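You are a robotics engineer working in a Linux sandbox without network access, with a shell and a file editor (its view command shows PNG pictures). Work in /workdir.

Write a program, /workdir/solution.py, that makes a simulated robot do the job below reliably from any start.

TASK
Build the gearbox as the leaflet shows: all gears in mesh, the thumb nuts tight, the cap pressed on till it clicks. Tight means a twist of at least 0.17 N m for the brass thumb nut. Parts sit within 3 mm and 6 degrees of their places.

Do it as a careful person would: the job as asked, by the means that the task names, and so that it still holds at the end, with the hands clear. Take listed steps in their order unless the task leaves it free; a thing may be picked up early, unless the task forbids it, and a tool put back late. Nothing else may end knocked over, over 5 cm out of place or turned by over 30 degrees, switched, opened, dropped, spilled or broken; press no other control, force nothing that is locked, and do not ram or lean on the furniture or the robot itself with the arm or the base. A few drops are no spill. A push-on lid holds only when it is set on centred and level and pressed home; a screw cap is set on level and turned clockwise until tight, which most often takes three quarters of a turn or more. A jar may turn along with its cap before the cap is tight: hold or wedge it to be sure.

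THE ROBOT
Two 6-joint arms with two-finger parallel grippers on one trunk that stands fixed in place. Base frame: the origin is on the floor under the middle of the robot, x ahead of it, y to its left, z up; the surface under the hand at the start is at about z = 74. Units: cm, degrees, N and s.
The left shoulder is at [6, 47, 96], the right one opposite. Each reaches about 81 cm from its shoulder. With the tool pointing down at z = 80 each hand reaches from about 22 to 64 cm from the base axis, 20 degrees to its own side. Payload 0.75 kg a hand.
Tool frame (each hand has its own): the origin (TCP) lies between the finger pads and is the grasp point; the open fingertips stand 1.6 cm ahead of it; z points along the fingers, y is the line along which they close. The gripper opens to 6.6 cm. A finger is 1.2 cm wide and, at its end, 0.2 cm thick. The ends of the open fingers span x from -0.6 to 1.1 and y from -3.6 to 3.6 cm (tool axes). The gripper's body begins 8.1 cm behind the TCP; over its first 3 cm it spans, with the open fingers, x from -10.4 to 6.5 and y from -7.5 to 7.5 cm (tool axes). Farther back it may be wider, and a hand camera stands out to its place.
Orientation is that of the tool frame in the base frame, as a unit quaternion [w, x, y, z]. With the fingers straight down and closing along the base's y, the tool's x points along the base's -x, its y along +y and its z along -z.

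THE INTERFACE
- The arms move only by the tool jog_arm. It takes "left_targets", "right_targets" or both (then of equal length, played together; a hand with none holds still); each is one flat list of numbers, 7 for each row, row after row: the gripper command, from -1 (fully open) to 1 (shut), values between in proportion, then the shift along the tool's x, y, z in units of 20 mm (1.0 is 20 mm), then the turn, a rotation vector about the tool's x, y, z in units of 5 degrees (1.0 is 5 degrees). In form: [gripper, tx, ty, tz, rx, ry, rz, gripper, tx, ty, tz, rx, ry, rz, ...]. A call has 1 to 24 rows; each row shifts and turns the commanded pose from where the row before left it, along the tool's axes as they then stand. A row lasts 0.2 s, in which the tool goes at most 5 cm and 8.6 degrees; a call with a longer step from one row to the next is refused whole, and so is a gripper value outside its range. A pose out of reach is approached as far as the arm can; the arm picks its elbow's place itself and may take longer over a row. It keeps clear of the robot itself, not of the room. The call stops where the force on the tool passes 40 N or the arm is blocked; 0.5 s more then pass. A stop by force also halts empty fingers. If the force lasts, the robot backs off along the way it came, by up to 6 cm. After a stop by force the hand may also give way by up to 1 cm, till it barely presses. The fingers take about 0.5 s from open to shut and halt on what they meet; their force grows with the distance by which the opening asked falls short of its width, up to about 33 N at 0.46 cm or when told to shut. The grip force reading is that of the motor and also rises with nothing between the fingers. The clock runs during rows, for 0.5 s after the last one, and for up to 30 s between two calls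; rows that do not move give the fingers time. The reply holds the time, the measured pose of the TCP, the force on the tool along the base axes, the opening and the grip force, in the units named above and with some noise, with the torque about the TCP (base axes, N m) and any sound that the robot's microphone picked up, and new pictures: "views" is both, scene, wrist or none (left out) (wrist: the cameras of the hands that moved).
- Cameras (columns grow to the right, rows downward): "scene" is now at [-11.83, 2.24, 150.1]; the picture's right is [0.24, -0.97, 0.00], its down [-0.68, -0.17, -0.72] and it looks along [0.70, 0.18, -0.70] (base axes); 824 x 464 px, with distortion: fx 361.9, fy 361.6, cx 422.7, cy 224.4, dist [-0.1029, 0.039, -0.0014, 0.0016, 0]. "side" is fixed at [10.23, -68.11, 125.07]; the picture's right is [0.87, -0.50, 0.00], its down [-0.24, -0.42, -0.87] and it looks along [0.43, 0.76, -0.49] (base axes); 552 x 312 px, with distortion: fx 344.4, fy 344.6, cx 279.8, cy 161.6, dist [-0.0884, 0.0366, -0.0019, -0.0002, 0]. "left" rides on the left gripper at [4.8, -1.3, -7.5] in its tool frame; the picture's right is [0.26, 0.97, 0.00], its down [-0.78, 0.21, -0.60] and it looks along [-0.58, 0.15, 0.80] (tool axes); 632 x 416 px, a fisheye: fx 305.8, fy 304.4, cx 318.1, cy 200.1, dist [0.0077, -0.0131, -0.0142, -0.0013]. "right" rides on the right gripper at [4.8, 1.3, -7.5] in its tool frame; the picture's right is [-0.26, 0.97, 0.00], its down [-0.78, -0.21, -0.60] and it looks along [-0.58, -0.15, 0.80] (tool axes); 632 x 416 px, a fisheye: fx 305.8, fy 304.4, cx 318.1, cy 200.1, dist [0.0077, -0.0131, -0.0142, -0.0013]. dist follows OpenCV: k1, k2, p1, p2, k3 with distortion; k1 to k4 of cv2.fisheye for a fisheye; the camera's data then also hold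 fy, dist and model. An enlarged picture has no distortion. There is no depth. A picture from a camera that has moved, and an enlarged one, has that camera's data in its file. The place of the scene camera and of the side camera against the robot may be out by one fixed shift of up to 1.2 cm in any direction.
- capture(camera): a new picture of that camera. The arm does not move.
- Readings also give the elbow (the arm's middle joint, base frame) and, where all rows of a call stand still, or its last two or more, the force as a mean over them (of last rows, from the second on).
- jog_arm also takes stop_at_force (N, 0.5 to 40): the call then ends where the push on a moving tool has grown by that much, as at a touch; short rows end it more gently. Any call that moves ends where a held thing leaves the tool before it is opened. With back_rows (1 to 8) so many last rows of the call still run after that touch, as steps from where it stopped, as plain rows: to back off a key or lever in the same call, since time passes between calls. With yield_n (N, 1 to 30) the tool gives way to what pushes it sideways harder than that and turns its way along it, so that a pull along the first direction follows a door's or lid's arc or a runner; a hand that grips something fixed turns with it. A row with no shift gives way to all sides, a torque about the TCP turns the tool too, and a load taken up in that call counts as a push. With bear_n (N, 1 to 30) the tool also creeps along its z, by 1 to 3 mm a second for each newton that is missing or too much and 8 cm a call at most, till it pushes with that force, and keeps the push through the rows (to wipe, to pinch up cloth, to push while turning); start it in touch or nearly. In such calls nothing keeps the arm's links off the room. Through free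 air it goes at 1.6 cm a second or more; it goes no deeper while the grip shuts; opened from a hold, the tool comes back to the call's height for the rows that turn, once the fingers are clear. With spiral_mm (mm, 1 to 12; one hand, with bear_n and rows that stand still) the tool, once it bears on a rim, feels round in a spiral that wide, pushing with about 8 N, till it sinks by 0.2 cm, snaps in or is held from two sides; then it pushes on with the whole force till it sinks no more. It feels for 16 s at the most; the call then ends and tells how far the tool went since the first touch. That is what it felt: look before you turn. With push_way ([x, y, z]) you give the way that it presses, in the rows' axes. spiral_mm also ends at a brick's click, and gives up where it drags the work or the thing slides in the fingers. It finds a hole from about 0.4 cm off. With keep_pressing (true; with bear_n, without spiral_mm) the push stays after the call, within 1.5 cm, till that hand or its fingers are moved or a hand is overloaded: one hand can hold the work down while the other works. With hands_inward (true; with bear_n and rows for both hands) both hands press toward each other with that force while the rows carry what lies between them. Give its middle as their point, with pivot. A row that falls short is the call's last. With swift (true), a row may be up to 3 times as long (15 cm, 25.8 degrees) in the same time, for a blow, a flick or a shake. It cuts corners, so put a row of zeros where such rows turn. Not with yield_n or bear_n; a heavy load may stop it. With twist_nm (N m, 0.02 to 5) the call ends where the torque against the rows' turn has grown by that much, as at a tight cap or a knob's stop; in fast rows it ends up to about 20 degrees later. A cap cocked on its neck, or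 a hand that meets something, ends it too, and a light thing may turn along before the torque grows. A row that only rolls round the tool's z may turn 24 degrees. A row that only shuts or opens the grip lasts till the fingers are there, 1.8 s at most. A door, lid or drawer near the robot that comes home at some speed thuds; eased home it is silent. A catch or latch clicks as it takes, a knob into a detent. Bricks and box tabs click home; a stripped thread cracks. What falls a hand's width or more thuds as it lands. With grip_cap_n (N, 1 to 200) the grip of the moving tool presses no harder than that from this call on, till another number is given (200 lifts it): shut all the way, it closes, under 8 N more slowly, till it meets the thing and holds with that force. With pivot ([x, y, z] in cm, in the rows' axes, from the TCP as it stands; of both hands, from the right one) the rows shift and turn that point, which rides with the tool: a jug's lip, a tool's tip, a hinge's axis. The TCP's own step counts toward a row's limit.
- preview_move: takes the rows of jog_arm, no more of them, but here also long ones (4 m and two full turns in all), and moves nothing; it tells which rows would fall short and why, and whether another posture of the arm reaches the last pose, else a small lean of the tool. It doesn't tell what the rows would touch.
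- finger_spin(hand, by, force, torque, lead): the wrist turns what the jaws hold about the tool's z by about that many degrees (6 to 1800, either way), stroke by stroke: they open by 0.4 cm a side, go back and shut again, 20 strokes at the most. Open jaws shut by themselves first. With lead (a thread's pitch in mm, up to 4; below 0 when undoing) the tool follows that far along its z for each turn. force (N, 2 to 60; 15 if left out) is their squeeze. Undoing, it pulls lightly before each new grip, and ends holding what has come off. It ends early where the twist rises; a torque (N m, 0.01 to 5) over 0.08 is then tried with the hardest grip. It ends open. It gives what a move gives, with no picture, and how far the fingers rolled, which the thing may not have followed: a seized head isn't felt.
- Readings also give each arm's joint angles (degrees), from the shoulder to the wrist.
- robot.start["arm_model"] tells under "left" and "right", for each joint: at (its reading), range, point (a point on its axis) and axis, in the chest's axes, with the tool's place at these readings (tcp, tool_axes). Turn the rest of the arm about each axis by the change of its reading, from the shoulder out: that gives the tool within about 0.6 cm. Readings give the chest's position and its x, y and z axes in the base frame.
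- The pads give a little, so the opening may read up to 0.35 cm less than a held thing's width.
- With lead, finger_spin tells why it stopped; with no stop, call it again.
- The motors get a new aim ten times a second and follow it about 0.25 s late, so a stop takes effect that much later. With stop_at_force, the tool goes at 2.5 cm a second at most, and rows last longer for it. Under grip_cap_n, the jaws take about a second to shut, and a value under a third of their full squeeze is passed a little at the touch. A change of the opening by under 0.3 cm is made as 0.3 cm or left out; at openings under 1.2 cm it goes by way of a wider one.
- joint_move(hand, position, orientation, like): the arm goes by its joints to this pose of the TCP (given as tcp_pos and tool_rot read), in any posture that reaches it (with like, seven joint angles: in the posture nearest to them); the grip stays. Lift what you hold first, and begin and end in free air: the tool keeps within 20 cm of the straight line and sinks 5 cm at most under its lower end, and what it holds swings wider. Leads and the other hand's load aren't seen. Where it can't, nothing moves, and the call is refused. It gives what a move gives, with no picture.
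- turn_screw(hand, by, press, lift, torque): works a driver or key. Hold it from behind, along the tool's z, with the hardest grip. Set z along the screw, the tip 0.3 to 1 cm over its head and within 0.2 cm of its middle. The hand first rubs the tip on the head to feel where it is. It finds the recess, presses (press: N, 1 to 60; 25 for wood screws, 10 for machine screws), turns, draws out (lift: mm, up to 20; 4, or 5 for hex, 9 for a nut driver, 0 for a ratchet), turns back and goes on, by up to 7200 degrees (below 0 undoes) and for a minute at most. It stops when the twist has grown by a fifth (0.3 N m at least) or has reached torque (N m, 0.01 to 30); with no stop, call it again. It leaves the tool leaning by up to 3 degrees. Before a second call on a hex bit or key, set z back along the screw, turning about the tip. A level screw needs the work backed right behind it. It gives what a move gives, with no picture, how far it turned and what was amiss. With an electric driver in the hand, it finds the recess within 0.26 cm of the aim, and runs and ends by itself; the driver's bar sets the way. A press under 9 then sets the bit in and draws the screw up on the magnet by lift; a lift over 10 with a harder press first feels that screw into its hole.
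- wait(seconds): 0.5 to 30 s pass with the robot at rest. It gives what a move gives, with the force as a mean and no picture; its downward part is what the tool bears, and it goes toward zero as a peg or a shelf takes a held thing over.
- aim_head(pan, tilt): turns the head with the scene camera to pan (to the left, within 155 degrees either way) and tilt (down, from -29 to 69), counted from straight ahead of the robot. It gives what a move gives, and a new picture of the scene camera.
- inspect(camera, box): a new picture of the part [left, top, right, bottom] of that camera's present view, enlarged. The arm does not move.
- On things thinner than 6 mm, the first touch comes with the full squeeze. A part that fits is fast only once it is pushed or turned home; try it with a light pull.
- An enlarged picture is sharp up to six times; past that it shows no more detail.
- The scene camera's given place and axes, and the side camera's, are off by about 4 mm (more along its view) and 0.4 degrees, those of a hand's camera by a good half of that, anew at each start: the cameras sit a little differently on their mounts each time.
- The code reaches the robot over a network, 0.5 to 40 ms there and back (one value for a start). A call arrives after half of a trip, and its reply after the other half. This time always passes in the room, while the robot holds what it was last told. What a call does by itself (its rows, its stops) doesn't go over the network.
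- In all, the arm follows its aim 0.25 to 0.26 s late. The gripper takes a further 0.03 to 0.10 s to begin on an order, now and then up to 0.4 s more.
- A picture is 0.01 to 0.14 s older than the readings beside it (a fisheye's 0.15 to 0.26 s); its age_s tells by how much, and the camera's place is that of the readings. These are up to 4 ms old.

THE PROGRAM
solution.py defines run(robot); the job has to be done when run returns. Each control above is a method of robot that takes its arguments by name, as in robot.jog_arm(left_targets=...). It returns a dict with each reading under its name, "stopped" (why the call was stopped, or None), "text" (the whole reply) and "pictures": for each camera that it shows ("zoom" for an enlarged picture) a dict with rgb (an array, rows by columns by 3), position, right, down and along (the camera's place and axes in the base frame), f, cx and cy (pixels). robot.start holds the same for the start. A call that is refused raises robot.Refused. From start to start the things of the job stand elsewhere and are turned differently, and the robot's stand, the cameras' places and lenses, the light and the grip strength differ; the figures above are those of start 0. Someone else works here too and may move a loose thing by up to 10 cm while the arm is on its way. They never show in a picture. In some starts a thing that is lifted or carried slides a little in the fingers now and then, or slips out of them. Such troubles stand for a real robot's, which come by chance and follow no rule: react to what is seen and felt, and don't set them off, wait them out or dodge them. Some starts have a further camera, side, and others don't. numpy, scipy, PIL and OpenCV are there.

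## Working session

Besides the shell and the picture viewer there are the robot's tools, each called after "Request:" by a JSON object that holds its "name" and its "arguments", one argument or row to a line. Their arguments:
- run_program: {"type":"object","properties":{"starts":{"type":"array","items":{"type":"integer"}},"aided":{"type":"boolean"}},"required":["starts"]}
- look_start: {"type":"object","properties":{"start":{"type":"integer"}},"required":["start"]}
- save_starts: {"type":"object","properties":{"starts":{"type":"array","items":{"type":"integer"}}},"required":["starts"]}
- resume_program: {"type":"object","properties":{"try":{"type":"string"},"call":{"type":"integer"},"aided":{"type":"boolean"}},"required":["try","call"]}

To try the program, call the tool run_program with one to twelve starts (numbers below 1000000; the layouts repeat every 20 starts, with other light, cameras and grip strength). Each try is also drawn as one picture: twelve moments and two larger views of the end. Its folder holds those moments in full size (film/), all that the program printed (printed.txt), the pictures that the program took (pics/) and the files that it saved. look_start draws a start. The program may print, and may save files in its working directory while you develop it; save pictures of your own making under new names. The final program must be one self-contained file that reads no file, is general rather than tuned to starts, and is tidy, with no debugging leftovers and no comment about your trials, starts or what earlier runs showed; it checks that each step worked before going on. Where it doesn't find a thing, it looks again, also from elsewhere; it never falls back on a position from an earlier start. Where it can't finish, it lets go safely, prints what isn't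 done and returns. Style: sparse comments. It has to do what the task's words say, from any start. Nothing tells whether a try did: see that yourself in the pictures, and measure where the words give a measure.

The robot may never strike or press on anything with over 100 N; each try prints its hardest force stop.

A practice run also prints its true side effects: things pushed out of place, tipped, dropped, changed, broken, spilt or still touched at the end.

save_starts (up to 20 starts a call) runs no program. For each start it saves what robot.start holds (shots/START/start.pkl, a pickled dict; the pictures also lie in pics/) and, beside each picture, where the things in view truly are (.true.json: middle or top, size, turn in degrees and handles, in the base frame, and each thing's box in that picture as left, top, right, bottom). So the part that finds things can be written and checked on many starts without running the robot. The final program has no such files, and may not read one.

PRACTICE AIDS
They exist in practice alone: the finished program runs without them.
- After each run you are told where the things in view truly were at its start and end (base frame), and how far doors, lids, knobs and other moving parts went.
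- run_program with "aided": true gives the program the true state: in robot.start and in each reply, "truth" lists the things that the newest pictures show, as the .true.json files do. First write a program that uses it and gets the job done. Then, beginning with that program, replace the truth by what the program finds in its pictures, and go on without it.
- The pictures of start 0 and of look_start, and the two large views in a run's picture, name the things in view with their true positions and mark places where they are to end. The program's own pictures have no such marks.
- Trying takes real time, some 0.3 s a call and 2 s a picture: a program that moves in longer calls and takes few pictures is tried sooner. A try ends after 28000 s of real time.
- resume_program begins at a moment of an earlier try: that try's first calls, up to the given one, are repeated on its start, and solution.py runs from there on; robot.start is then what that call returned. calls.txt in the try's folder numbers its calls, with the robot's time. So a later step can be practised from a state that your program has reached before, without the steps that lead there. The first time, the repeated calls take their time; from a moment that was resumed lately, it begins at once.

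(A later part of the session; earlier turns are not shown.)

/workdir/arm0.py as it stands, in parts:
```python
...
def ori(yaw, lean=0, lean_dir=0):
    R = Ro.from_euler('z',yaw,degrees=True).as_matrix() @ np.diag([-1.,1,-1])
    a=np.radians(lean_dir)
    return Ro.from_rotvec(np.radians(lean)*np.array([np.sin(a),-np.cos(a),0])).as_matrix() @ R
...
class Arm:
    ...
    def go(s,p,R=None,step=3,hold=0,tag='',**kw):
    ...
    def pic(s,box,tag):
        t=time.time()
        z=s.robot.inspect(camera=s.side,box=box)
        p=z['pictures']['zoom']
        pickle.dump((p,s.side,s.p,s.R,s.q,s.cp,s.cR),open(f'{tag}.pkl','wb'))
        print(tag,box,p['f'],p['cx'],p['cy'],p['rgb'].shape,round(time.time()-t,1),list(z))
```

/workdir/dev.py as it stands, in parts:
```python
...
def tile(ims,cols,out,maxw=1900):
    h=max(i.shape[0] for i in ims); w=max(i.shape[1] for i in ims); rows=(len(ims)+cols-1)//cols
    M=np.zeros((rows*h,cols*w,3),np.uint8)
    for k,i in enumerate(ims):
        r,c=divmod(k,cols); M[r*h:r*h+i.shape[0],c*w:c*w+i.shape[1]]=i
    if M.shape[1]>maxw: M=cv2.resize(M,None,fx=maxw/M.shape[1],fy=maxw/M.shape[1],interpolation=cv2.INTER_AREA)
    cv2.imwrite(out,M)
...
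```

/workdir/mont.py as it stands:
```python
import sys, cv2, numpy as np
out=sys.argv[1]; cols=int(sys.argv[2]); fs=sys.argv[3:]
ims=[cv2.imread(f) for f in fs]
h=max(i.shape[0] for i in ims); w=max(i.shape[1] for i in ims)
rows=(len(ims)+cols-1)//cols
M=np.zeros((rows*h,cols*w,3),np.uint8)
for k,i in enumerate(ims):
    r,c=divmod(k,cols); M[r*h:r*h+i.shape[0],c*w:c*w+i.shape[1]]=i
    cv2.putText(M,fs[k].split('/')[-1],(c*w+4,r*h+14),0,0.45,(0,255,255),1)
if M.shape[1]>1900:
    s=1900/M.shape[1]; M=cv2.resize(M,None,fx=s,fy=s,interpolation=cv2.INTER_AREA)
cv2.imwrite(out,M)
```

```bash
cd /workdir; cat kin.py arm0.py shapes_p.py dev.py; cat t3.py
```

```text
import numpy as np
from scipy.spatial.transform import Rotation as Ro
def rot(v):
    v=np.asarray(v,float); a=np.linalg.norm(v)
    if a<1e-12: return np.eye(3)
    k=v/a; K=np.array([[0,-k[2],k[1]],[k[2],0,-k[0]],[-k[1],k[0],0]])
    return np.eye(3)+np.sin(a)*K+(1-np.cos(a))*K@K
def q2R(q): return Ro.from_quat([q[1],q[2],q[3],q[0]]).as_matrix()
class Kin:
    def __init__(s,m,chest):
        J=[0,1,3,4,5,6]
        s.at=np.array(m['at'])[J]; s.pt=np.array(m['point'])[J]+chest; s.ax=np.array(m['axis'])[J]
        s.ax/=np.linalg.norm(s.ax,axis=1)[:,None]
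        s.p0=np.array(m['tcp'])+chest; s.R0=Ro.from_matrix(np.array(m['tool_axes']).T).as_matrix()
    def fk(s,q):
        R=np.eye(3); t=np.zeros(3); A=[];P=[]
        for i in range(6):
            A.append(R@s.ax[i]); P.append(R@s.pt[i]+t)
            Q=rot(s.ax[i]*np.radians(q[i]-s.at[i])); t=t+R@(s.pt[i]-Q@s.pt[i]); R=R@Q
        s.elbow=P[2]; s.Je=np.array([np.cross(A[i],P[2]-P[i])*np.pi/180*(i<2) for i in range(6)]).T
        p=R@s.p0+t; A=np.array(A)
        return p,R@s.R0,np.vstack([np.cross(A,p-np.array(P)).T*np.pi/180,A.T])
    def ik(s,p,R,q):
        q=np.array(q,float)
        for i in range(30):
            a,B,J=s.fk(q); e=np.r_[p-a,np.degrees(Ro.from_matrix(R@B.T).as_rotvec())]
            d=np.linalg.solve(J,e); q+=d*min(1,15/np.abs(d).max())
            if np.abs(d).max()<1e-5: break
        return q
    def fuse(s,r,side):
        q0=np.array(r[side+'_joint angles'])[[0,1,3,4,5,6]]; p,R,J=s.fk(q0)
        A=np.vstack([J[:3]/.01,J[3:]/.05,s.Je/.012,np.eye(6)/.04])
        b=np.r_[(r[side+'_tcp_pos']-p)/.01,np.degrees(Ro.from_matrix(q2R(r[side+'_tool_rot'])@R.T).as_rotvec())/.05,(r[side+'_elbow']-s.elbow)/.012,np.zeros(6)]
        return q0+np.linalg.lstsq(A,b,rcond=None)[0]
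import numpy as np, cv2, pickle, os, time
from kin import *
np.set_printoptions(suppress=True,linewidth=200,precision=2)
def ori(yaw, lean=0, lean_dir=0):
    R = Ro.from_euler('z',yaw,degrees=True).as_matrix() @ np.diag([-1.,1,-1])
    a=np.radians(lean_dir)
    return Ro.from_rotvec(np.radians(lean)*np.array([np.sin(a),-np.cos(a),0])).as_matrix() @ R
LOG=[]
class Arm:
    def __init__(s, robot, side):
        s.robot, s.side = robot, side
        s.K=Kin(robot.start['arm_model'][side],np.array([0,0,96.]))
        s.sh=np.array([6,47 if side=='left' else -47])
        s.read(robot.start); s.cp, s.cR, s.g = s.p.copy(), s.R.copy(), -1
    def read(s, r):
        s.p=np.array(r[s.side+'_tcp_pos']); s.R=q2R(r[s.side+'_tool_rot']); s.r=r
        s.q=s.K.fuse(r,s.side)
    def az(s,p): return np.degrees(np.arctan2(p[1]-s.sh[1],p[0]-s.sh[0]))
    def go(s,p,R=None,step=3,hold=0,tag='',**kw):
        R = s.cR if R is None else R
        p=np.array(p,float); rv=Ro.from_matrix(s.cR.T@R).as_rotvec()
        n=max(1,int(np.ceil(max(np.linalg.norm(p-s.cp)/step,np.degrees(np.linalg.norm(rv))/8))))
        d=(p-s.cp)/n; rows=[]
        for i in range(n):
            rows.append([s.g,*(s.cR.T@d/2),*(np.degrees(rv)/n/5)])
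            s.cp=s.cp+d; s.cR=s.cR@Ro.from_rotvec(rv/n).as_matrix()
        rows+=[[s.g,0,0,0,0,0,0]]*hold
        for i in range(0,len(rows),24):
            r=s.robot.jog_arm(**{s.side+'_targets':[float(x) for row in rows[i:i+24] for x in row]},views='none',**kw)
        s.read(r)
        LOG.append((tag,s.side,s.cp.copy(),s.cR.copy(),{k:v for k,v in r.items() if k!='pictures'}))
        if tag: print(tag,'cmd',s.cp.round(2),'err',(s.p-s.cp).round(2),s.q,r[s.side+'_contact_force'],r['stopped'])
        return r
    def pic(s,box,tag):
        t=time.time()
        z=s.robot.inspect(camera=s.side,box=box)
        p=z['pictures']['zoom']
        pickle.dump((p,s.side,s.p,s.R,s.q,s.cp,s.cR),open(f'{tag}.pkl','wb'))
        print(tag,box,p['f'],p['cx'],p['cy'],p['rgb'].shape,round(time.time()-t,1),list(z))
from types import SimpleNamespace as NS
G=dict(
base=dict(half=7.285,cr=1.18,pz=1.2,ri=6.65,rit=6.78,ro=7.155,rz=1.61,pinR=3.6,pr=0.38,pt=0.265,pinz=2.75,pinz0=2.5,sr=0.535,sz=1.33,postR=4.2,por=0.645,poz=3.68,str=0.3,stz=5.82,stt=0.2,tx=-10.03,tx1=-9.18,tw=1.96,tz=3.41,z0=0.2),
)
def base(g):
    c=g.half-g.cr
    plate=repeated(polar(g.cr,np.linspace(0,90,6))+c,4)
    pins=[(0,0)]+list(polar(g.pinR,np.array([90,210,330]))); posts=polar(g.postR,np.array([30,150,270]))
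    L=[Layer(g.z0,g.pz,'t',plate),Layer(g.pz,g.pz+.2,'b',circle(g.ro,n=120),circle(g.ri,n=120)),Layer(g.pz+.2,g.rz,'t',circle(g.ro,n=120),circle(g.rit,n=120)),Layer(0,g.tz,'ts',box(g.tx,g.tx1,-g.tw,g.tw)),Layer(0,g.pz,'',box(g.tx1,-7,-g.tw,g.tw))]
    for p in pins: L+=[Layer(g.pz,g.sz,'t',circle(g.sr,p,14)),Layer(g.sz,g.pinz0,'s',circle(g.pr,p,24)),Layer(g.pinz0,g.pinz,'t',circle(g.pt,p,12))]
    for p in posts: L+=[Layer(g.pz,g.poz,'tbs',circle(g.por,p,20)),Layer(g.poz,g.stz-.1,'s',circle(g.str,p,24)),Layer(g.stz-.1,g.stz,'t',circle(g.stt,p,12))]
    return Shape(0.25,*L)
import pickle, json, glob, sys, os, time
for f in ['src/a_geom.py','src/c_view.py','shapes_p.py']: exec(open('/workdir/'+f).read())
np.set_printoptions(suppress=True,linewidth=200,precision=2)
def loadpic(f):
    if f.endswith('.pkl'): p=pickle.load(open(f,'rb'))[0]
    else:
        p=json.load(open(f[:-4]+'.json')); p['rgb']=cv2.imread(f)[:,:,::-1].copy()
    return View(p)
def darkmask(v):
    m=np.uint8(cv2.GaussianBlur(v.rgb,(0,0),2).max(2)<48)
    m=cv2.morphologyEx(m,cv2.MORPH_OPEN,np.ones((9,9),np.uint8))
    n,l,st,_=cv2.connectedComponentsWithStats(m)
    for i in range(1,n):
        if st[i,4]>8000: v.masked|=np.uint8(l==i)
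    v.masked=cv2.dilate(v.masked,np.ones((15,15),np.uint8))
def draw(v,parts,T,others=(),im=None,s=1,col=None):
    if im is None: im=cv2.resize(v.rgb[:,:,::-1],None,fx=s,fy=s,interpolation=cv2.INTER_CUBIC).copy()
    P,D=v.visible(parts,T,others)
    if len(P)==0: return im
    uv,n=v.normals(P,D,T); m,st=v.nearest_edges(uv,n,2)
    for (u,w),a,b in zip(uv,m,st):
        cv2.circle(im,(int(((u+.5)*s-.5)*16),int(((w+.5)*s-.5)*16)),16,col or ((0,255,0) if abs(a)<1 and b>.4 else (255,0,255)),-1,cv2.LINE_AA,4)
    return im
def tile(ims,cols,out,maxw=1900):
    h=max(i.shape[0] for i in ims); w=max(i.shape[1] for i in ims); rows=(len(ims)+cols-1)//cols
    M=np.zeros((rows*h,cols*w,3),np.uint8)
    for k,i in enumerate(ims):
        r,c=divmod(k,cols); M[r*h:r*h+i.shape[0],c*w:c*w+i.shape[1]]=i
    if M.shape[1]>maxw: M=cv2.resize(M,None,fx=maxw/M.shape[1],fy=maxw/M.shape[1],interpolation=cv2.INTER_AREA)
    cv2.imwrite(out,M)
def bundle(build,g,views,poses,free,reaches=(9,7,5,4,3,3,2,2),psig=0.15,sigs=None):
    g=dict(g); g0=dict(g); poses=list(poses); p0=list(poses); n=len(free)
    for reach in reaches:
        S=build(NS(**g)); Sd=[build(NS(**{**g,k:g[k]+1e-5})) for k in free]
        A=[];b=[];W=[]
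        for i,(v,T) in enumerate(zip(views,poses)):
            eye=apply(inv(T),v.T[:3,3]); P,D=S.edges(eye)
            ok=v.shows(v.project(apply(T,P)))&~S.hides(P,eye)
            uv,nr=v.normals(P[ok],D[ok],T); m,st=v.nearest_edges(uv,nr,reach)
            J=np.zeros((len(uv),n+6*len(views)))
            for k,s2 in enumerate(Sd):
                P2=s2.edges(eye)[0]
                if len(P2)==len(P): J[:,k]=((v.project(apply(T,P2[ok]))-uv)*nr).sum(1)*1e5
            for k,e in enumerate(np.eye(6)*1e-3): J[:,n+6*i+k]=((v.project(apply(T@nudge(e),P[ok]))-uv)*nr).sum(1)*1e3
            A.append(J);b.append(m);W.append(st)
        sup=[float(np.mean(w*np.exp(-m**2/1.5))) for w,m in zip(W,b)]
        A=np.vstack(A);b=np.concatenate(b);W=np.concatenate(W)
        sg=np.r_[[psig]*n,np.concatenate(sigs) if sigs else np.tile([3,3,3,10,10,10],len(views))]; K=np.diag(1/sg**2)
        away=np.r_[[g[k]-g0[k] for k in free],np.concatenate([offset(inv(a)@c) for a,c in zip(p0,poses)])]
        x=np.zeros(A.shape[1])
        for _ in range(5):
            w=W/(1+((b-A@x)/(0.25*reach))**2)**2*0.3
            H=A.T@(A*w[:,None])+K
            x=np.linalg.solve(H,A.T@(w*b)-K@away)
        for k,name in enumerate(free): g[name]+=x[k]
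        poses=[T@nudge(x[n+6*i:n+6*i+6]) for i,T in enumerate(poses)]
    sd=np.sqrt(np.diag(np.linalg.inv(H)))
    print(', '.join(f'{k}={g[k]:.3f}({sd[i]:.3f})' for i,k in enumerate(free))); print('support',np.array(sup))
    return g,poses
from dev import *
from kin import Kin
from scipy.optimize import least_squares
S=base(NS(**G['base'])); I=np.eye(4); out={}
for run in ('005_start0','005_start3'):
  truth,am=pickle.load(open(f'runs/{run}/truth.pkl','rb')); b=truth[0]
  T0=pose(np.r_[b['centre'][:2],74]+1.4*heading(b['yaw']),yaw=b['yaw'])
  for side in ('left','right'):
    E=None; ims=[]
    for k in [0,1,2,17,3,4,5,6,7,8,9,10,11,12,13,14,15,16]:
        f=f'runs/{run}/{side}{k:02d}.pkl'; v=loadpic(f); darkmask(v); _,_,p,R,q,cp,cR=pickle.load(open(f,'rb'))
        t=time.time()
        ax=v.T[:3,3]-T0[:3,3]; ax/=norm(ax); a=np.cross(ax,v.T[:3,0]); a/=norm(a); c=np.cross(ax,a)
        def about(w,T,pt): return pose(pt)@pose(R=rot(w))@pose(-pt)@T
        if E is None: gs=[about(ax*r+a*s+c*u,T0,p) for r in np.arange(-12,13,3) for s in (-5,0,5) for u in (-5,0,5)]
        else: gs=[about(E+ax*r,T0,p) for r in (-4,-2,0,2,4)]
        gs=[pose((v.T[:3,3]-g[:3,3])*d)@g for g in gs for d in (-.04,0,.04)]
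        cands=v.search([(S,I)],gs,1.5,keep=8)
        fits=[]
        for T in cands:
            T,s=v.refine([(S,I)],T,[1,1,1,5,5,5],reaches=(14,12,9,9,6,4,3,2)); fits.append((s,T))
        s,T=max(fits,key=lambda x:x[0])
        if s>.5: E=rotvec(T@inv(T0))
        C=T0@inv(T)@v.T
        tool=C@inv(v.T)@pose(p,R)
        print(run,side,k,'%.2f'%s,'dp',tool[:3,3]-p,'dr',rotvec(tool[:3,:3]@R.T),q,'%.1fs'%(time.time()-t))
        out[run,side,k]=(s,C,v.T,q,p,R,T,cp,cR)
pickle.dump(out,open('v/cal.pkl','wb'))
```

View /workdir/start0/pics/000_scene.png

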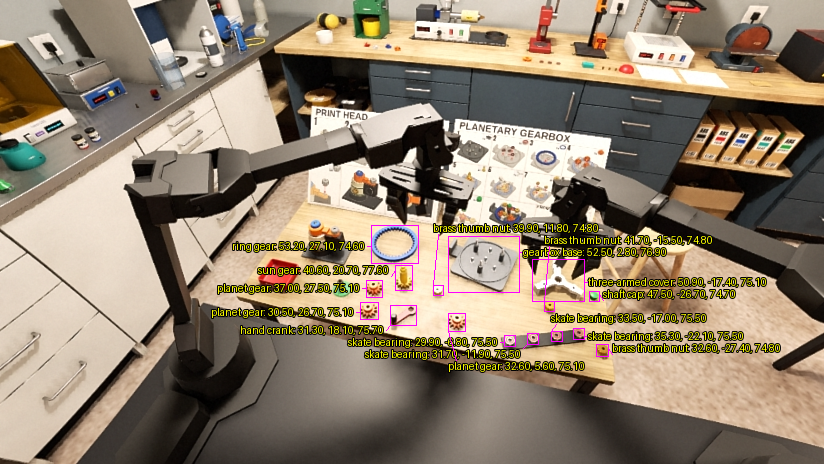

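```bash
cd /workdir; python3 mont.py v/m1.png 2 runs/002_start0/pics/003_zoom.png runs/002_start0/pics/004_zoom.png runs/002_start0/pics/005_zoom.png runs/002_start0/pics/006_zoom.png runs/002_start0/pics/007_zoom.png runs/002_start0/pics/008_zoom.png; cat shots/0/pics/000_scene.true.json | head -c 2500; ls runs/004_start0 runs/004_start0/pics; cat body.py
```

```text
{"time_s": 0.0, "things": [{"name": "gearbox base", "centre": [52.5, 2.8, 76.9], "size": [17.4, 14.6, 5.8], "yaw": -104.0, "tilt": 0, "foot_top_z": [74.0, 79.8], "box": [448, 236, 519, 292]}, {"name": "skate bearing", "centre": [29.9, -6.8, 75.5], "size": [2.2, 2.2, 0.7], "yaw": -71.0, "tilt": 0, "foot_top_z": [75.2, 75.9], "box": [504, 335, 515, 346]}, {"name": "skate bearing", "centre": [31.7, -11.9, 75.5], "size": [2.2, 2.2, 0.7], "yaw": -71.0, "tilt": 0, "foot_top_z": [75.2, 75.9], "box": [527, 333, 538, 344]}, {"name": "skate bearing", "centre": [33.5, -17.0, 75.5], "size": [2.2, 2.2, 0.7], "yaw": -71.0, "tilt": 0, "foot_top_z": [75.2, 75.9], "box": [551, 331, 562, 341]}, {"name": "skate bearing", "centre": [35.3, -22.1, 75.5], "size": [2.2, 2.2, 0.7], "yaw": -71.0, "tilt": 0, "foot_top_z": [75.2, 75.9], "box": [573, 328, 584, 339]}, {"name": "ring gear", "centre": [53.2, 27.1, 74.6], "size": [13.2, 13.2, 1.2], "yaw": 171.0, "tilt": 0, "foot_top_z": [74.0, 75.2], "box": [371, 225, 418, 263]}, {"name": "planet gear", "centre": [30.5, 26.7, 75.1], "size": [4.1, 4.1, 2.3], "yaw": -82.0, "tilt": 0, "foot_top_z": [74.0, 76.3], "box": [360, 302, 378, 319]}, {"name": "planet gear", "centre": [37.0, 27.5, 75.1], "size": [4.1, 4.1, 2.3], "yaw": -81.0, "tilt": 0, "foot_top_z": [74.0, 76.3], "box": [366, 280, 382, 297]}, {"name": "planet gear", "centre": [32.6, 5.6, 75.1], "size": [4.1, 4.1, 2.3], "yaw": -35.0,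 "tilt": 0, "foot_top_z": [74.0, 76.3], "box": [448, 313, 465, 331]}, {"name": "sun gear", "centre": [40.6, 20.7, 77.6], "size": [4.1, 4.1, 7.2], "yaw": -95.0, "tilt": 0, "foot_top_z": [74.0, 81.2], "box": [395, 265, 412, 290]}, {"name": "three-armed cover", "centre": [50.9, -17.4, 75.1], "size": [12.2, 10.6, 2.2], "yaw": 94.0, "tilt": 0, "foot_top_z": [74.0, 76.2], "box": [532, 259, 584, 301]}, {"name": "hand crank", "centre": [31.3, 18.1, 75.7], "size": [7.1, 2.6, 3.3], "yaw": 144.0, "tilt": 0, "foot_top_z": [74.0, 77.3], "box": [390, 305, 416, 325]}, {"name": "brass thumb nut", "centre": [39.9, 11.8, 74.8], "size": [2.4, 2.4, 1.6], "yaw": -129.0, "tilt": 0, "foot_top_z": [74.0, 75.6], "box": [433, 285, 443, 295]}, {"name": "brass thumb nut", "centre": [32.6, -27.4, 74.8], "size": [2.4, 2.4, 1.6], "yaw": -22.0, "tilt": 0, "foot_top_z": [74.0, 75.6], "box": [596, 344, 608, 356]}, {"name": "brass thumb nut", "centre": [41.7, -15.5, 74.8], "size": [2.4, 2.4, 1.6], "yaw": 31.0, "tilt": 0, "foot_top_z": [74.0, 75.6], "box": [544, 301, 554, 311]}, {"name": "shruns/004_start0:
base0.pkl
base1.pkl
base2.pkl
base3.pkl
bearing0.pkl
bearing1.pkl
bearing2.pkl
calls.txt
cap0.pkl
cap1.pkl
cap2.pkl
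cover0.pkl
cover1.pkl
cover2.pkl
crank0.pkl
crank1.pkl
crank2.pkl
film
film.png
nut0.pkl
nut1.pkl
nut2.pkl
pics
planet0.pkl
planet1.pkl
planet2.pkl
printed.txt
ring0.pkl
ring1.pkl
ring2.pkl
solution.py
sun0.pkl
sun1.pkl
sun2.pkl

runs/004_start0/pics:
000_left.json
000_left.png
000_right.json
000_right.png
000_scene.json
000_scene.png
000_side.json
000_side.png
006_zoom.json
006_zoom.png
011_zoom.json
011_zoom.png
016_zoom.json
016_zoom.png
020_zoom.json
020_zoom.png
025_zoom.json
025_zoom.png
030_zoom.json
030_zoom.png
035_zoom.json
035_zoom.png
040_zoom.json
040_zoom.png
045_zoom.json
045_zoom.png
050_zoom.json
050_zoom.png
054_zoom.json
054_zoom.png
059_zoom.json
059_zoom.png
064_zoom.json
064_zoom.png
069_zoom.json
069_zoom.png
074_zoom.json
074_zoom.png
079_zoom.json
079_zoom.png
084_zoom.json
084_zoom.png
089_zoom.json
089_zoom.png
093_zoom.json
093_zoom.png
101_zoom.json
101_zoom.png
106_zoom.json
106_zoom.png
110_zoom.json
110_zoom.png
115_zoom.json
115_zoom.png
120_zoom.json
120_zoom.png
125_zoom.json
125_zoom.png
129_zoom.json
129_zoom.png
134_zoom.json
134_zoom.png
139_zoom.json
139_zoom.png
def run(robot):
    L,R=Arm(robot,'left'),Arm(robot,'right')
    L.go([22,35,105],ori(0))
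    f=open('out.txt','w')
    A=R; A.g=1
    A.go([46,-10,86],ori(42)); A.go([45,-9,82],hold=2)
    qc=A.K.ik(A.cp,A.cR,A.q)
    e=np.eye(6)
    def jg(dq,kick=1.5,n=1,hold=0):
        nonlocal qc
        rows=[]
        for q in [qc+dq*(i+1)/n for i in range(n-1)]+[qc+dq+e[5]*kick,qc+dq]+[qc+dq]*hold:
            p,Rr,_=A.K.fk(q)
            rows+=[A.g,*(A.cR.T@(p-A.cp)/2),*(np.degrees(Ro.from_matrix(A.cR.T@Rr).as_rotvec())/5)]; A.cp,A.cR=p,Rr
        qc=qc+dq
        r=robot.jog_arm(right_targets=[float(x) for x in rows],views='none'); A.read(r); return r
    for j,band in ((0,.4),(1,2.3),(2,1.0),(3,.5),(4,.5)):
        jg(e[j]*(band+.5)); 
        for sg in (1,-1):
            row=[];q0=A.q.copy()
            for i in range(10):
                jg(e[j]*0.06*sg); row.append(A.q[j]-q0[j])
            print(j,sg,np.array(row),'lag',(qc-A.q),file=f)
            jg(-e[j]*band*sg); print('  rev',A.q-q0,file=f)
    A.go([45,-9,80],ori(42)); A.go([45,-9,75.2],step=.5,hold=2); qc=A.K.ik(A.cp,A.cR,A.q)
    for dq in [e[1]*.5]*3+[e[1]*1+e[2]*.35]*3+[e[2]*.4]*2+[-e[2]*.4]*4+[e[2]*.8]+[e[4]*.6]*2+[-e[4]*.6]*4:
        r=jg(dq,hold=2); F=np.array(r['right_contact_force']); print('lag',qc-A.q,'p',A.p,'Fr,Fz %.1f %.1f'%(F@[.715,.698,0],F[2]),r['right_wrist_torque'],r['stopped'],file=f)
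    A.go([45,-9,85],ori(42))
    f.close()
```

View /workdir/v/m1.png

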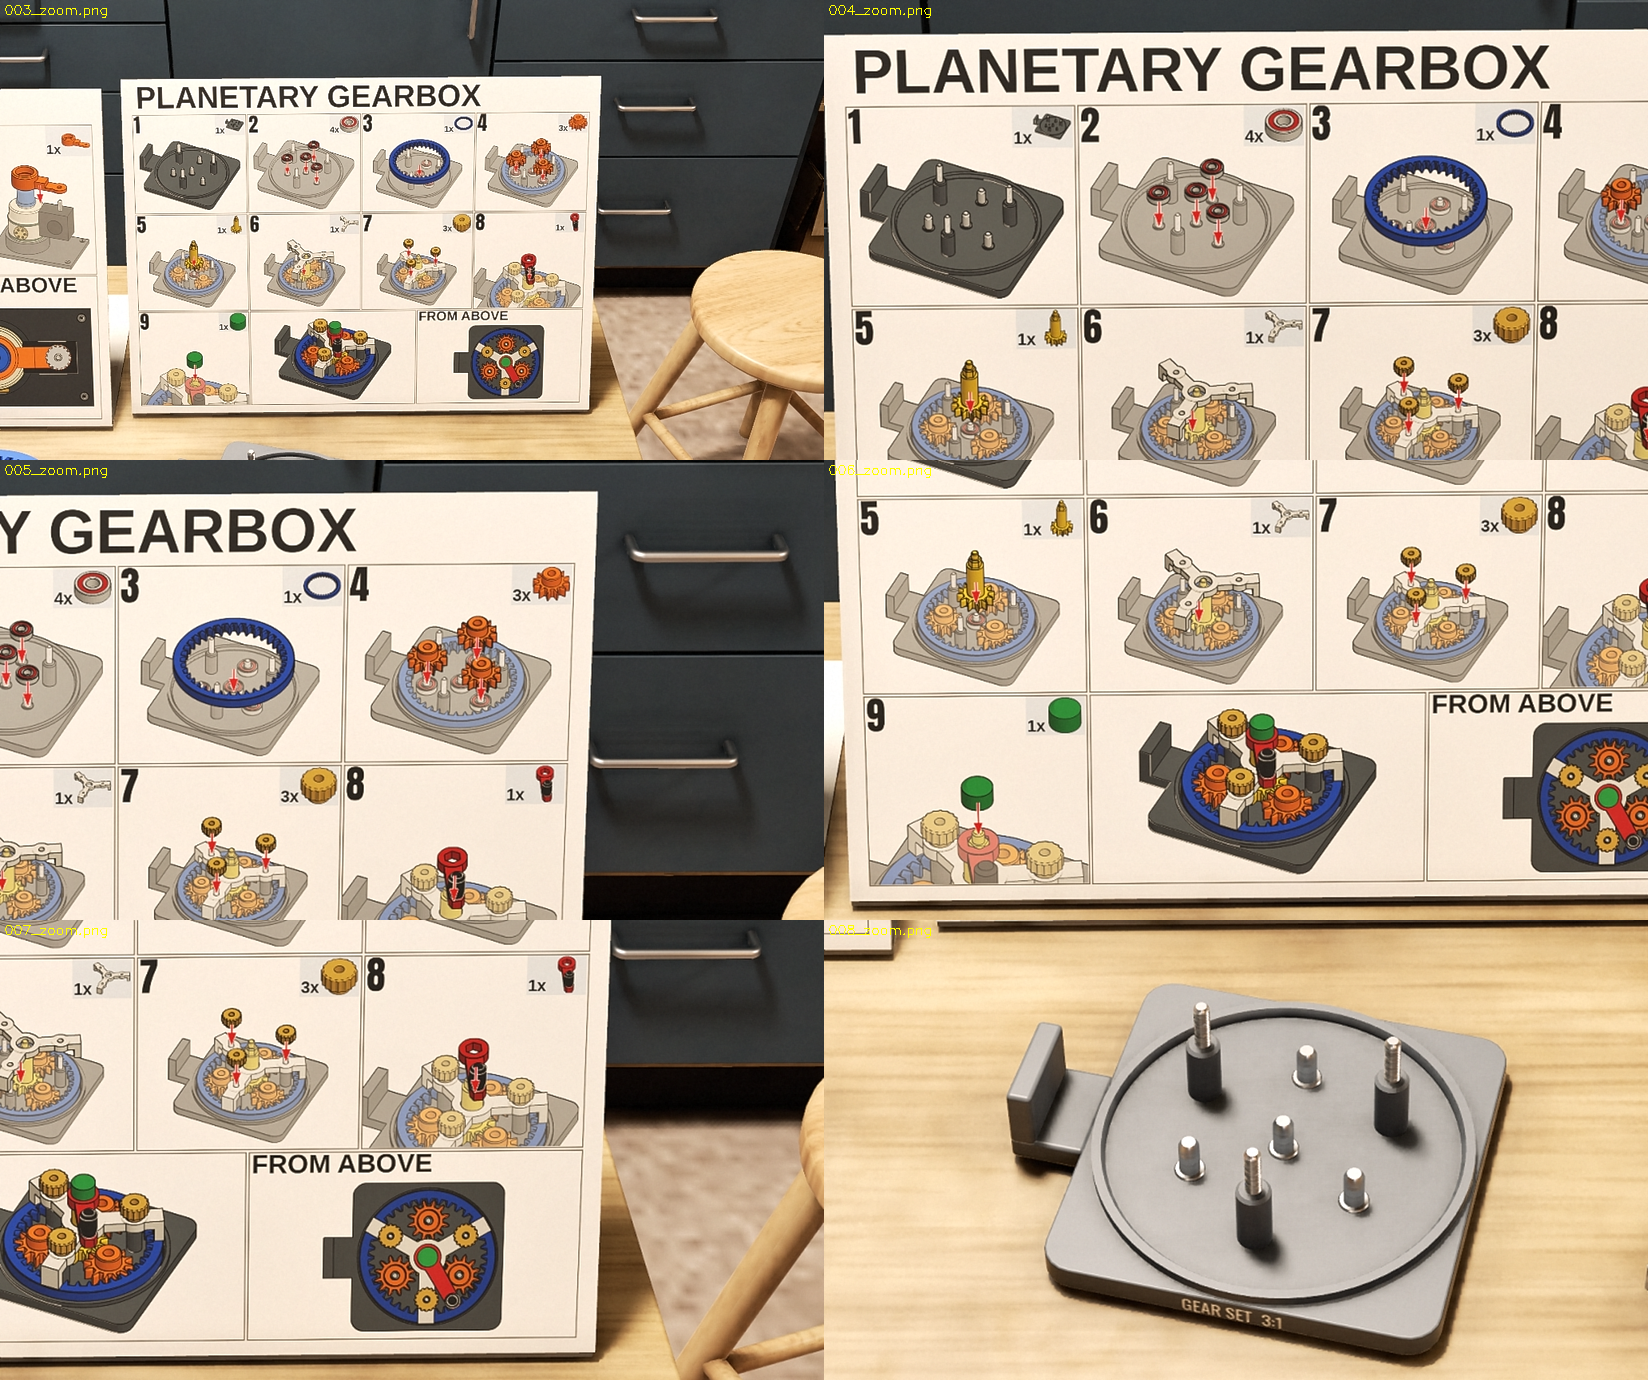

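```bash
cd /workdir; cat > t5.py <<'E'
from dev import *
ims=[]
for n in ['planet','sun','crank','nut']:
    for k in range(3):
        p=pickle.load(open(f'runs/004_start0/{n}{k}.pkl','rb'))[0]; ims.append(p['rgb'][:,:,::-1].copy())
tile(ims,4,'v/m2.png')
ims=[]
for n in ['ring','bearing','cover','cap']:
    for k in range(3):
        p=pickle.load(open(f'runs/004_start0/{n}{k}.pkl','rb'))[0]; ims.append(p['rgb'][:,:,::-1].copy())
tile(ims,4,'v/m3.png')
E
python3 t5.py
```

```text
(no output)
```

View /workdir/v/m2.png

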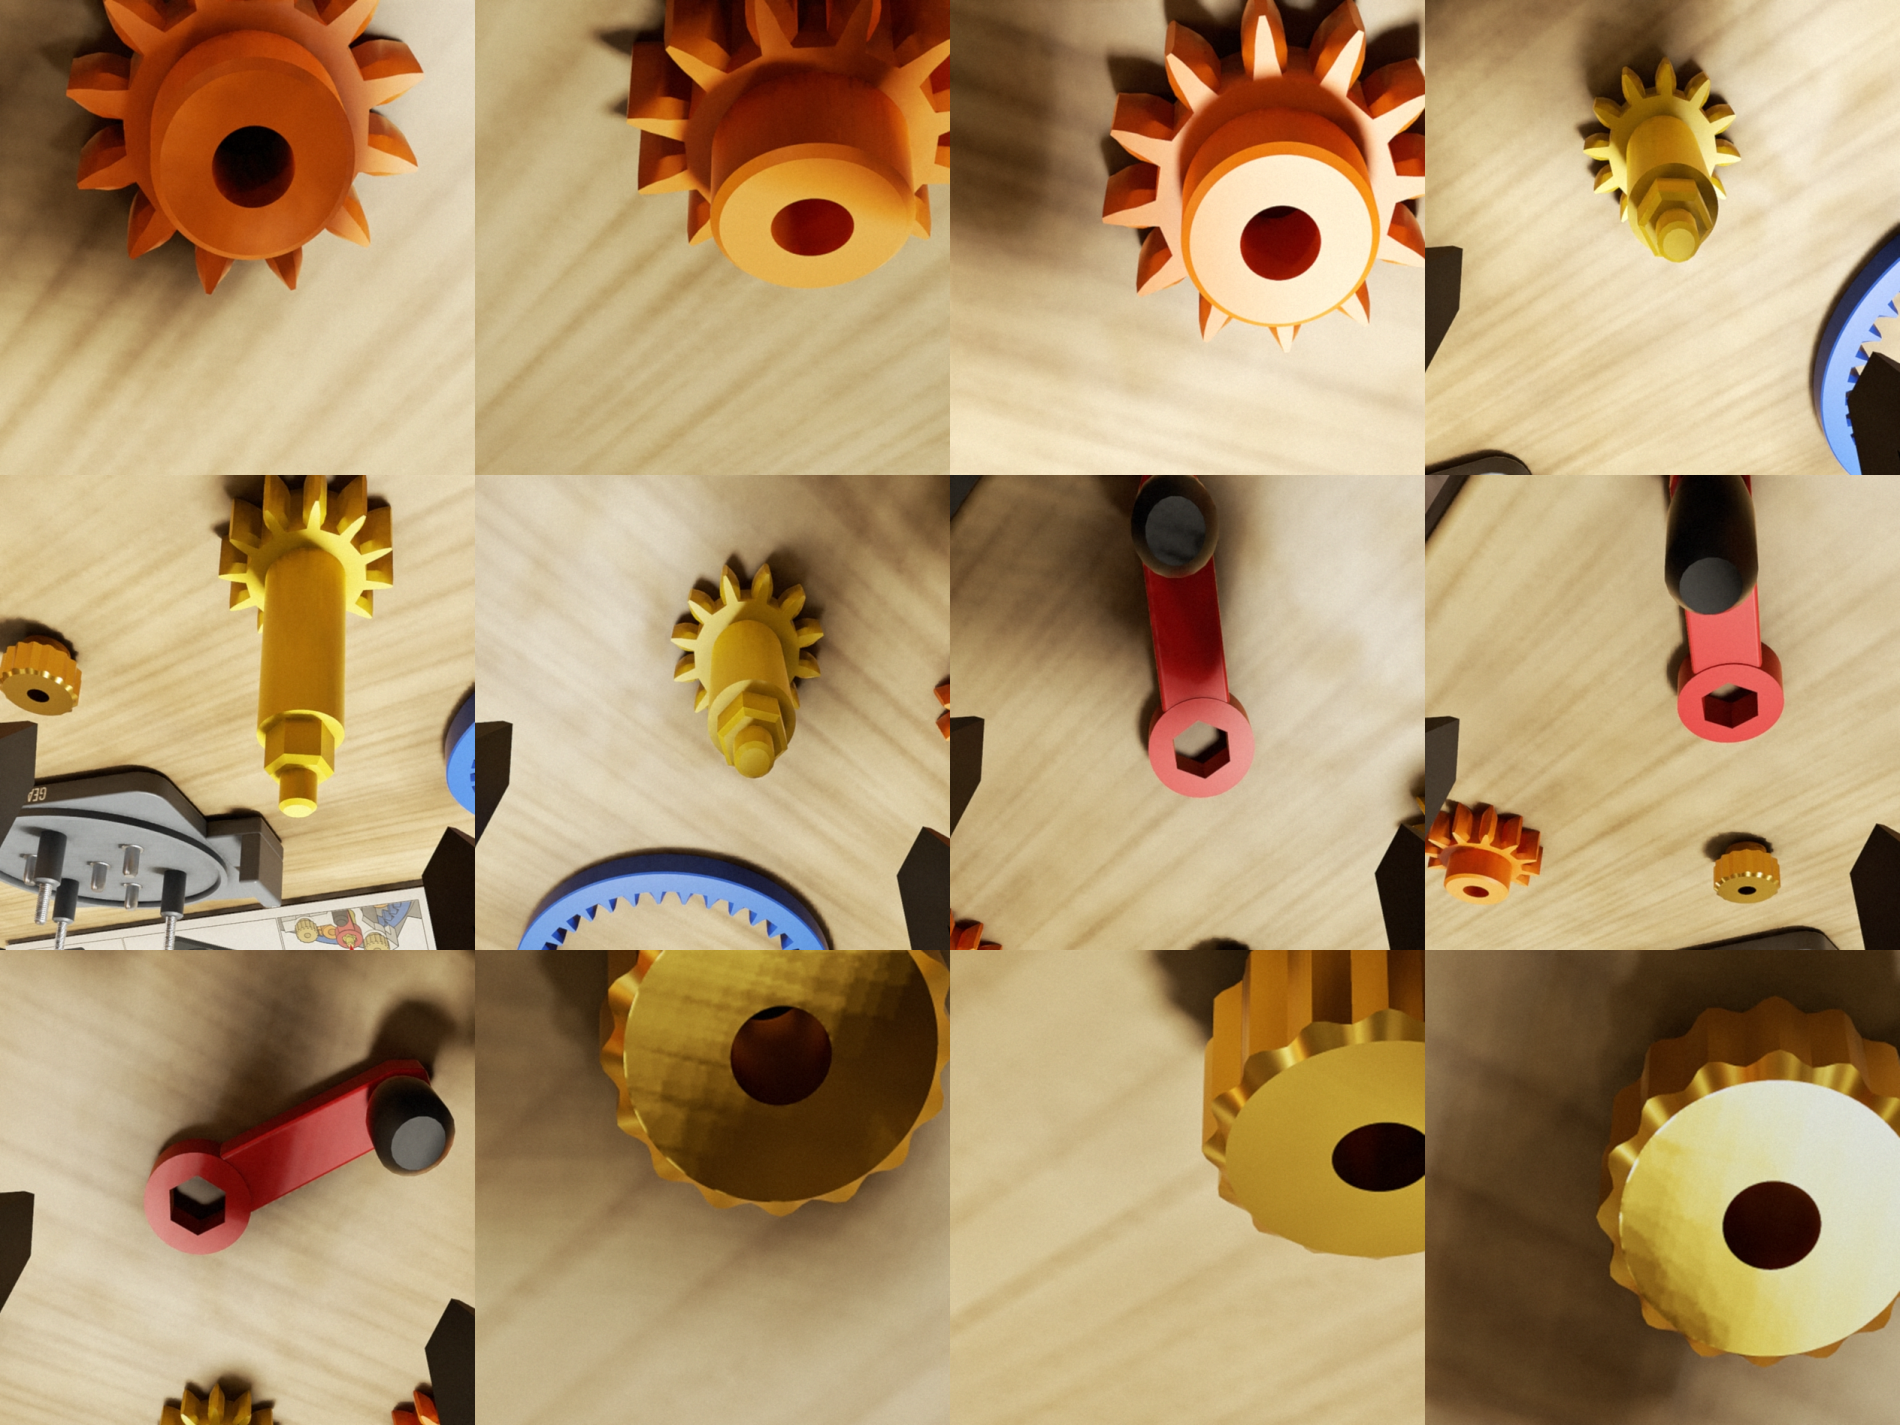

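View /workdir/v/m3.png

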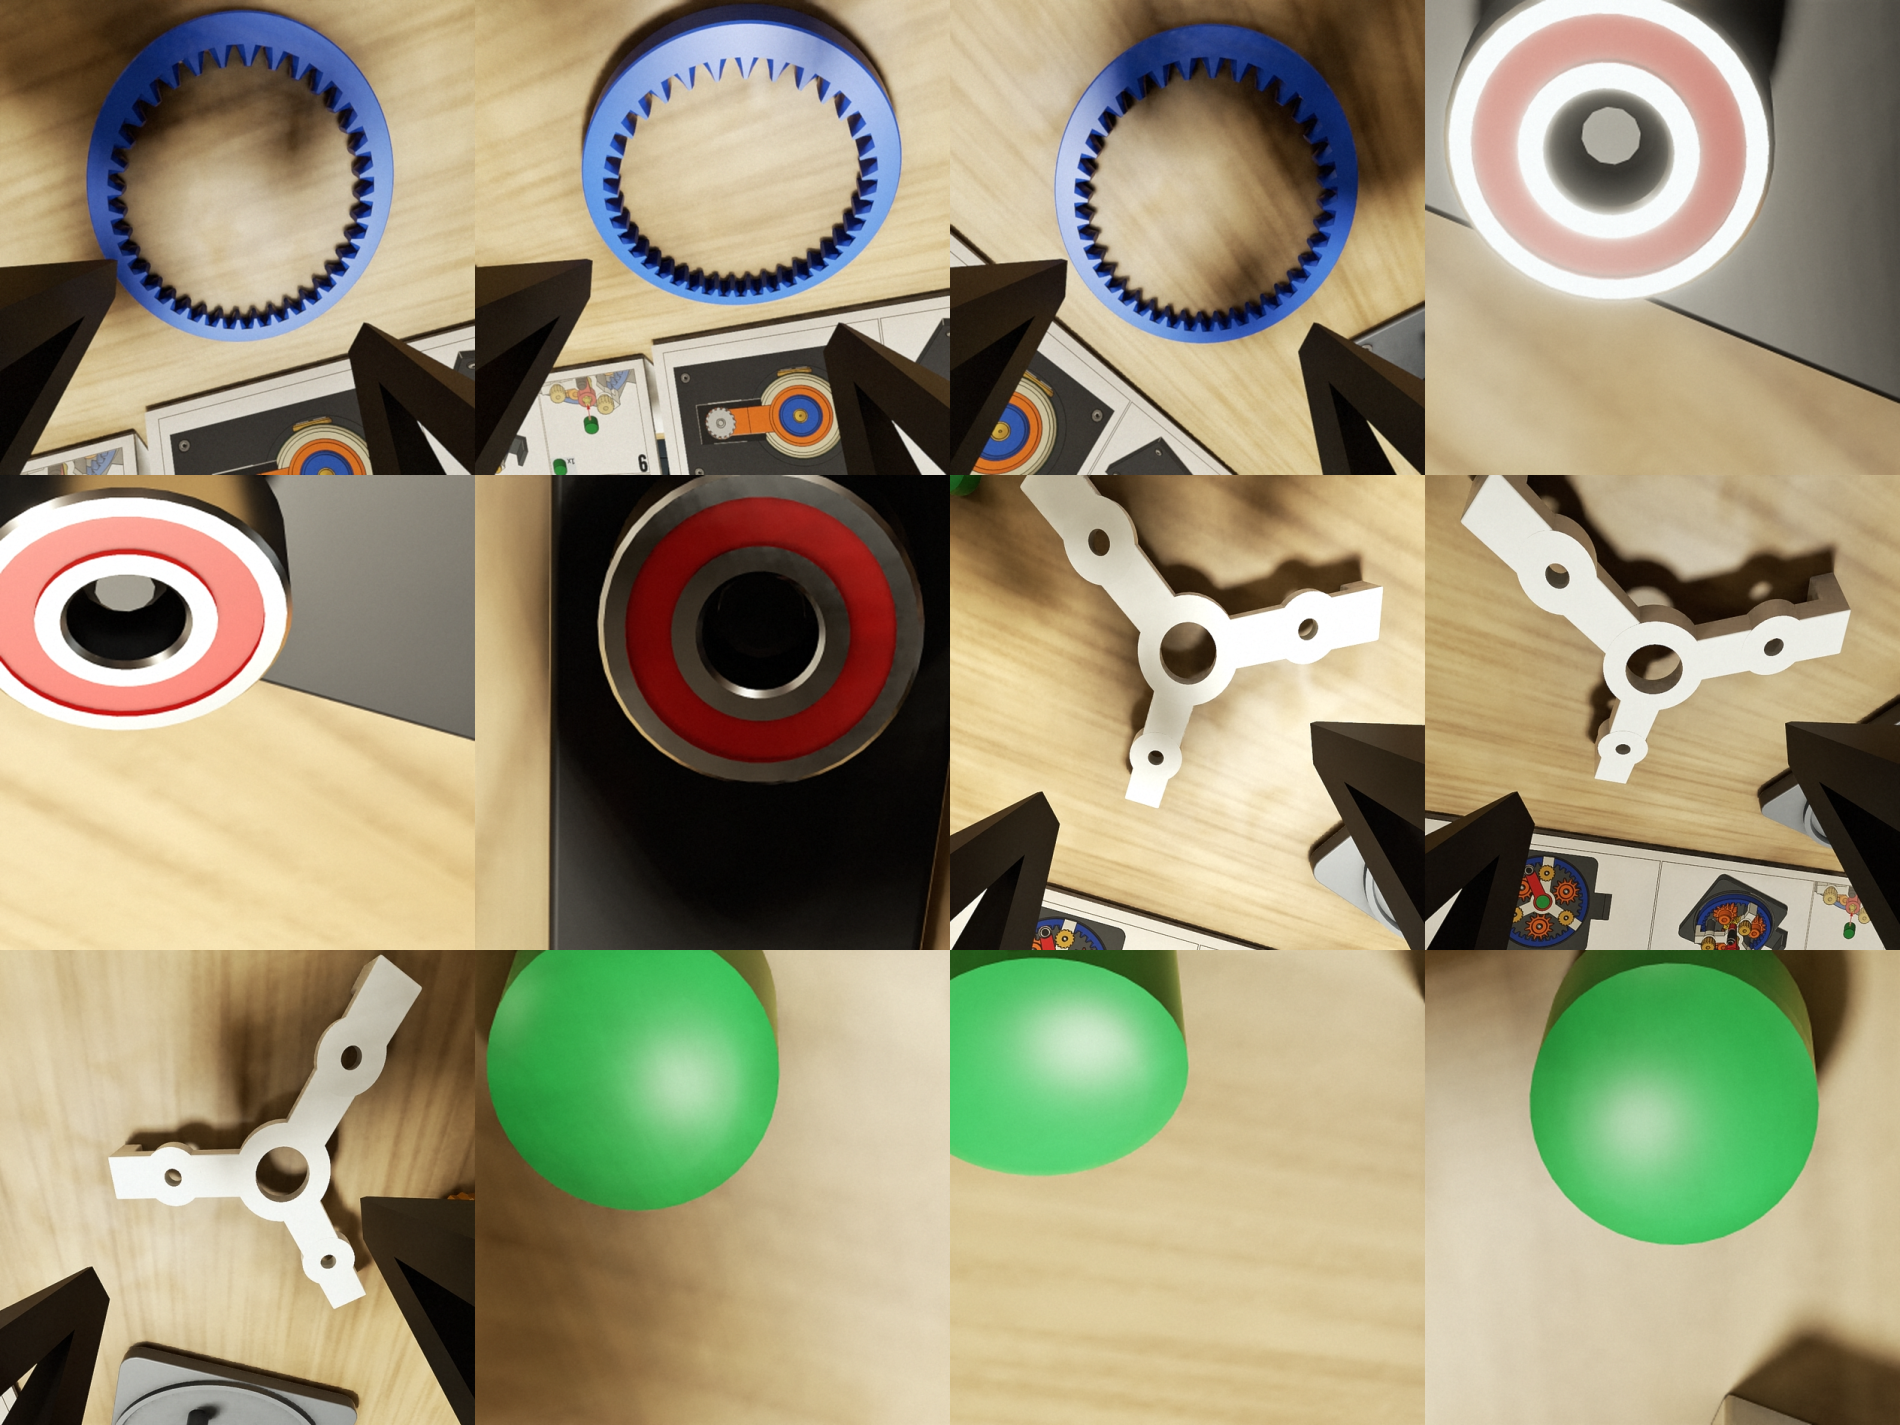

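```bash
cd /workdir; cat > body.py <<'E'
def run(robot):
    L,R=Arm(robot,'left'),Arm(robot,'right')
    R.go([22,-35,105],ori(0))
    b=robot.start['truth'][0]; y=b['yaw']; h=np.array([np.cos(np.radians(y)),np.sin(np.radians(y)),0])
    tab=np.r_[b['centre'][:2],0]+(1.4-9.6)*h
    Rr=ori(y+90,25,y+90)
    L.go(tab+[-3,0,88],Rr,tag='above'); L.go(tab+[0,0,80],tag='near'); L.go(tab+[0,0,76.6],step=1,tag='at')
    L.pic([100,100,532,416],'a0')
    L.g=1; L.go(L.cp,hold=5,tag='grip'); print(L.r['left_finger_gap'],L.r['left_finger_force'])
    L.pic([100,100,532,416],'a1')
    L.go(L.cp+[-8,0,0.5],step=.7,tag='drag')
    robot.capture(camera='scene')
    L.go(L.cp+[0,0,4],step=.7,tag='lift')
    robot.capture(camera='side'); L.pic([100,100,532,416],'a2')
    L.go(L.cp+[0,0,-3.5],step=.7,tag='down')
    L.g=-1; L.go(L.cp,hold=4); L.go(L.cp+[0,0,10])
E
cat > mk0.sh <<'E'
(cat kin.py; grep -v '^from kin' arm0.py; cat body.py) > solution.py
E
sh mk0.sh
```

```text
(no output)
```

Request:
{"name": "run_program", "arguments": {
  "starts": [0],
  "aided": true
}}

```text
start 0: the program ran to its end; ended at 20 s after 15 calls; force stops 0; side effects: none; picture: runs/009_start0/film.png
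truly, at the start (base frame, cm): gearbox base middle [52.5, 2.8, 76.9], turned -104.0 degrees; skate bearing middle [29.9, -6.8, 75.5], turned -71.0 degrees; skate bearing middle [31.7, -11.9, 75.5], turned -71.0 degrees; skate bearing middle [33.5, -17.0, 75.5], turned -71.0 degrees; skate bearing middle [35.3, -22.1, 75.5], turned -71.0 degrees; ring gear middle [53.2, 27.1, 74.6], turned 171.0 degrees; planet gear middle [30.5, 26.7, 75.1], turned -82.0 degrees; planet gear middle [37.0, 27.5, 75.1], turned -81.0 degrees; planet gear middle [32.6, 5.6, 75.1], turned -35.0 degrees; sun gear middle [40.6, 20.7, 77.6], turned -95.0 degrees; three-armed cover middle [50.9, -17.4, 75.1], turned 94.0 degrees; hand crank middle [31.3, 18.1, 75.7], turned 144.0 degrees; brass thumb nut middle [39.9, 11.8, 74.8], turned -129.0 degrees; brass thumb nut middle [32.6, -27.4, 74.8], turned -22.0 degrees; brass thumb nut middle [41.7, -15.5, 74.8], turned 31.0 degrees; shaft cap middle [47.5, -26.7, 74.7], turned -155.0 degrees
truly, at the end (base frame, cm): gearbox base middle [44.1, 1.6, 76.9], turned -113.0 degrees; skate bearing middle [29.9, -6.8, 75.5], turned -71.0 degrees; skate bearing middle [31.7, -11.9, 75.5], turned -71.0 degrees; skate bearing middle [33.5, -17.0, 75.5], turned -71.0 degrees; skate bearing middle [35.3, -22.1, 75.5], turned -71.0 degrees; ring gear middle [53.2, 27.1, 74.6], turned 171.0 degrees; planet gear middle [30.5, 26.7, 75.1], turned -82.0 degrees; planet gear middle [37.0, 27.5, 75.1], turned -81.0 degrees; planet gear middle [32.6, 5.6, 75.1], turned -35.0 degrees; sun gear middle [40.6, 20.7, 77.6], turned -95.0 degrees; three-armed cover middle [50.9, -17.4, 75.1], turned 94.0 degrees; hand crank middle [31.3, 18.1, 75.7], turned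 144.0 degrees; brass thumb nut middle [39.9, 12.0, 74.8], turned -128.0 degrees; brass thumb nut middle [32.6, -27.4, 74.8], turned -22.0 degrees; brass thumb nut middle [41.7, -15.5, 74.8], turned 31.0 degrees; shaft cap middle [47.5, -26.7, 74.7], turned -155.0 degrees
above cmd [51.48 10.76 88.  ] err [-0.53  0.17  0.24] [ 42.71  35.39  75.28 -15.32  48.74  36.82] [-10.3, 9.4, -0.1] None
near cmd [54.48 10.76 80.  ] err [-0.41 -0.04  0.24] [ 40.54  47.02  70.1  -15.99  41.88  36.53] [-12.3, 10.0, 2.7] None
at cmd [54.48 10.76 76.6 ] err [-0.13 -0.15  0.54] [ 40.48  50.65  69.69 -17.32  38.43  37.79] [-8.8, 7.6, 6.0] None
a0 [100, 100, 532, 416] 271.2 321.6 213.0 (632, 632, 3) 0.9 ['stopped', 'text', '0.89 times; it has an f, cx and cy of its own', 'truth', 'pictures']
grip cmd [54.48 10.76 76.6 ] err [ 0.05 -0.19  0.51] [ 40.31  50.74  69.68 -17.1   37.78  38.82] [-0.2, 0.1, 4.2] None
3.62 31.3
a1 [100, 100, 532, 416] 271.2 321.6 213.0 (632, 632, 3) 0.8 ['stopped', 'text', '0.89 times; it has an f, cx and cy of its own', 'truth', 'pictures']
drag cmd [46.48 10.76 77.1 ] err [ 1.1   0.7  -0.12] [ 45.25  41.73  88.45 -26.15  30.87  54.5 ] [13.1, -6.3, 2.3] None
lift cmd [46.48 10.76 81.1 ] err [-0.22  0.46 -1.79] [ 46.47  38.36  89.04 -23.2   35.18  50.2 ] [-3.9, 4.2, -0.9] stopped in row 6 (left hand): the held thing left the tool; the commanded pose is now the measured one
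a2 [100, 100, 532, 416] 271.2 321.6 213.0 (632, 632, 3) 0.8 ['stopped', 'text', '0.89 times; it has an f, cx and cy of its own', 'truth', 'pictures']
down cmd [46.48 10.76 77.6 ] err [0.6  0.21 1.14] [ 46.1   39.4   89.08 -25.79  32.06  52.4 ] [-10.8, 11.3, 24.8] None
```

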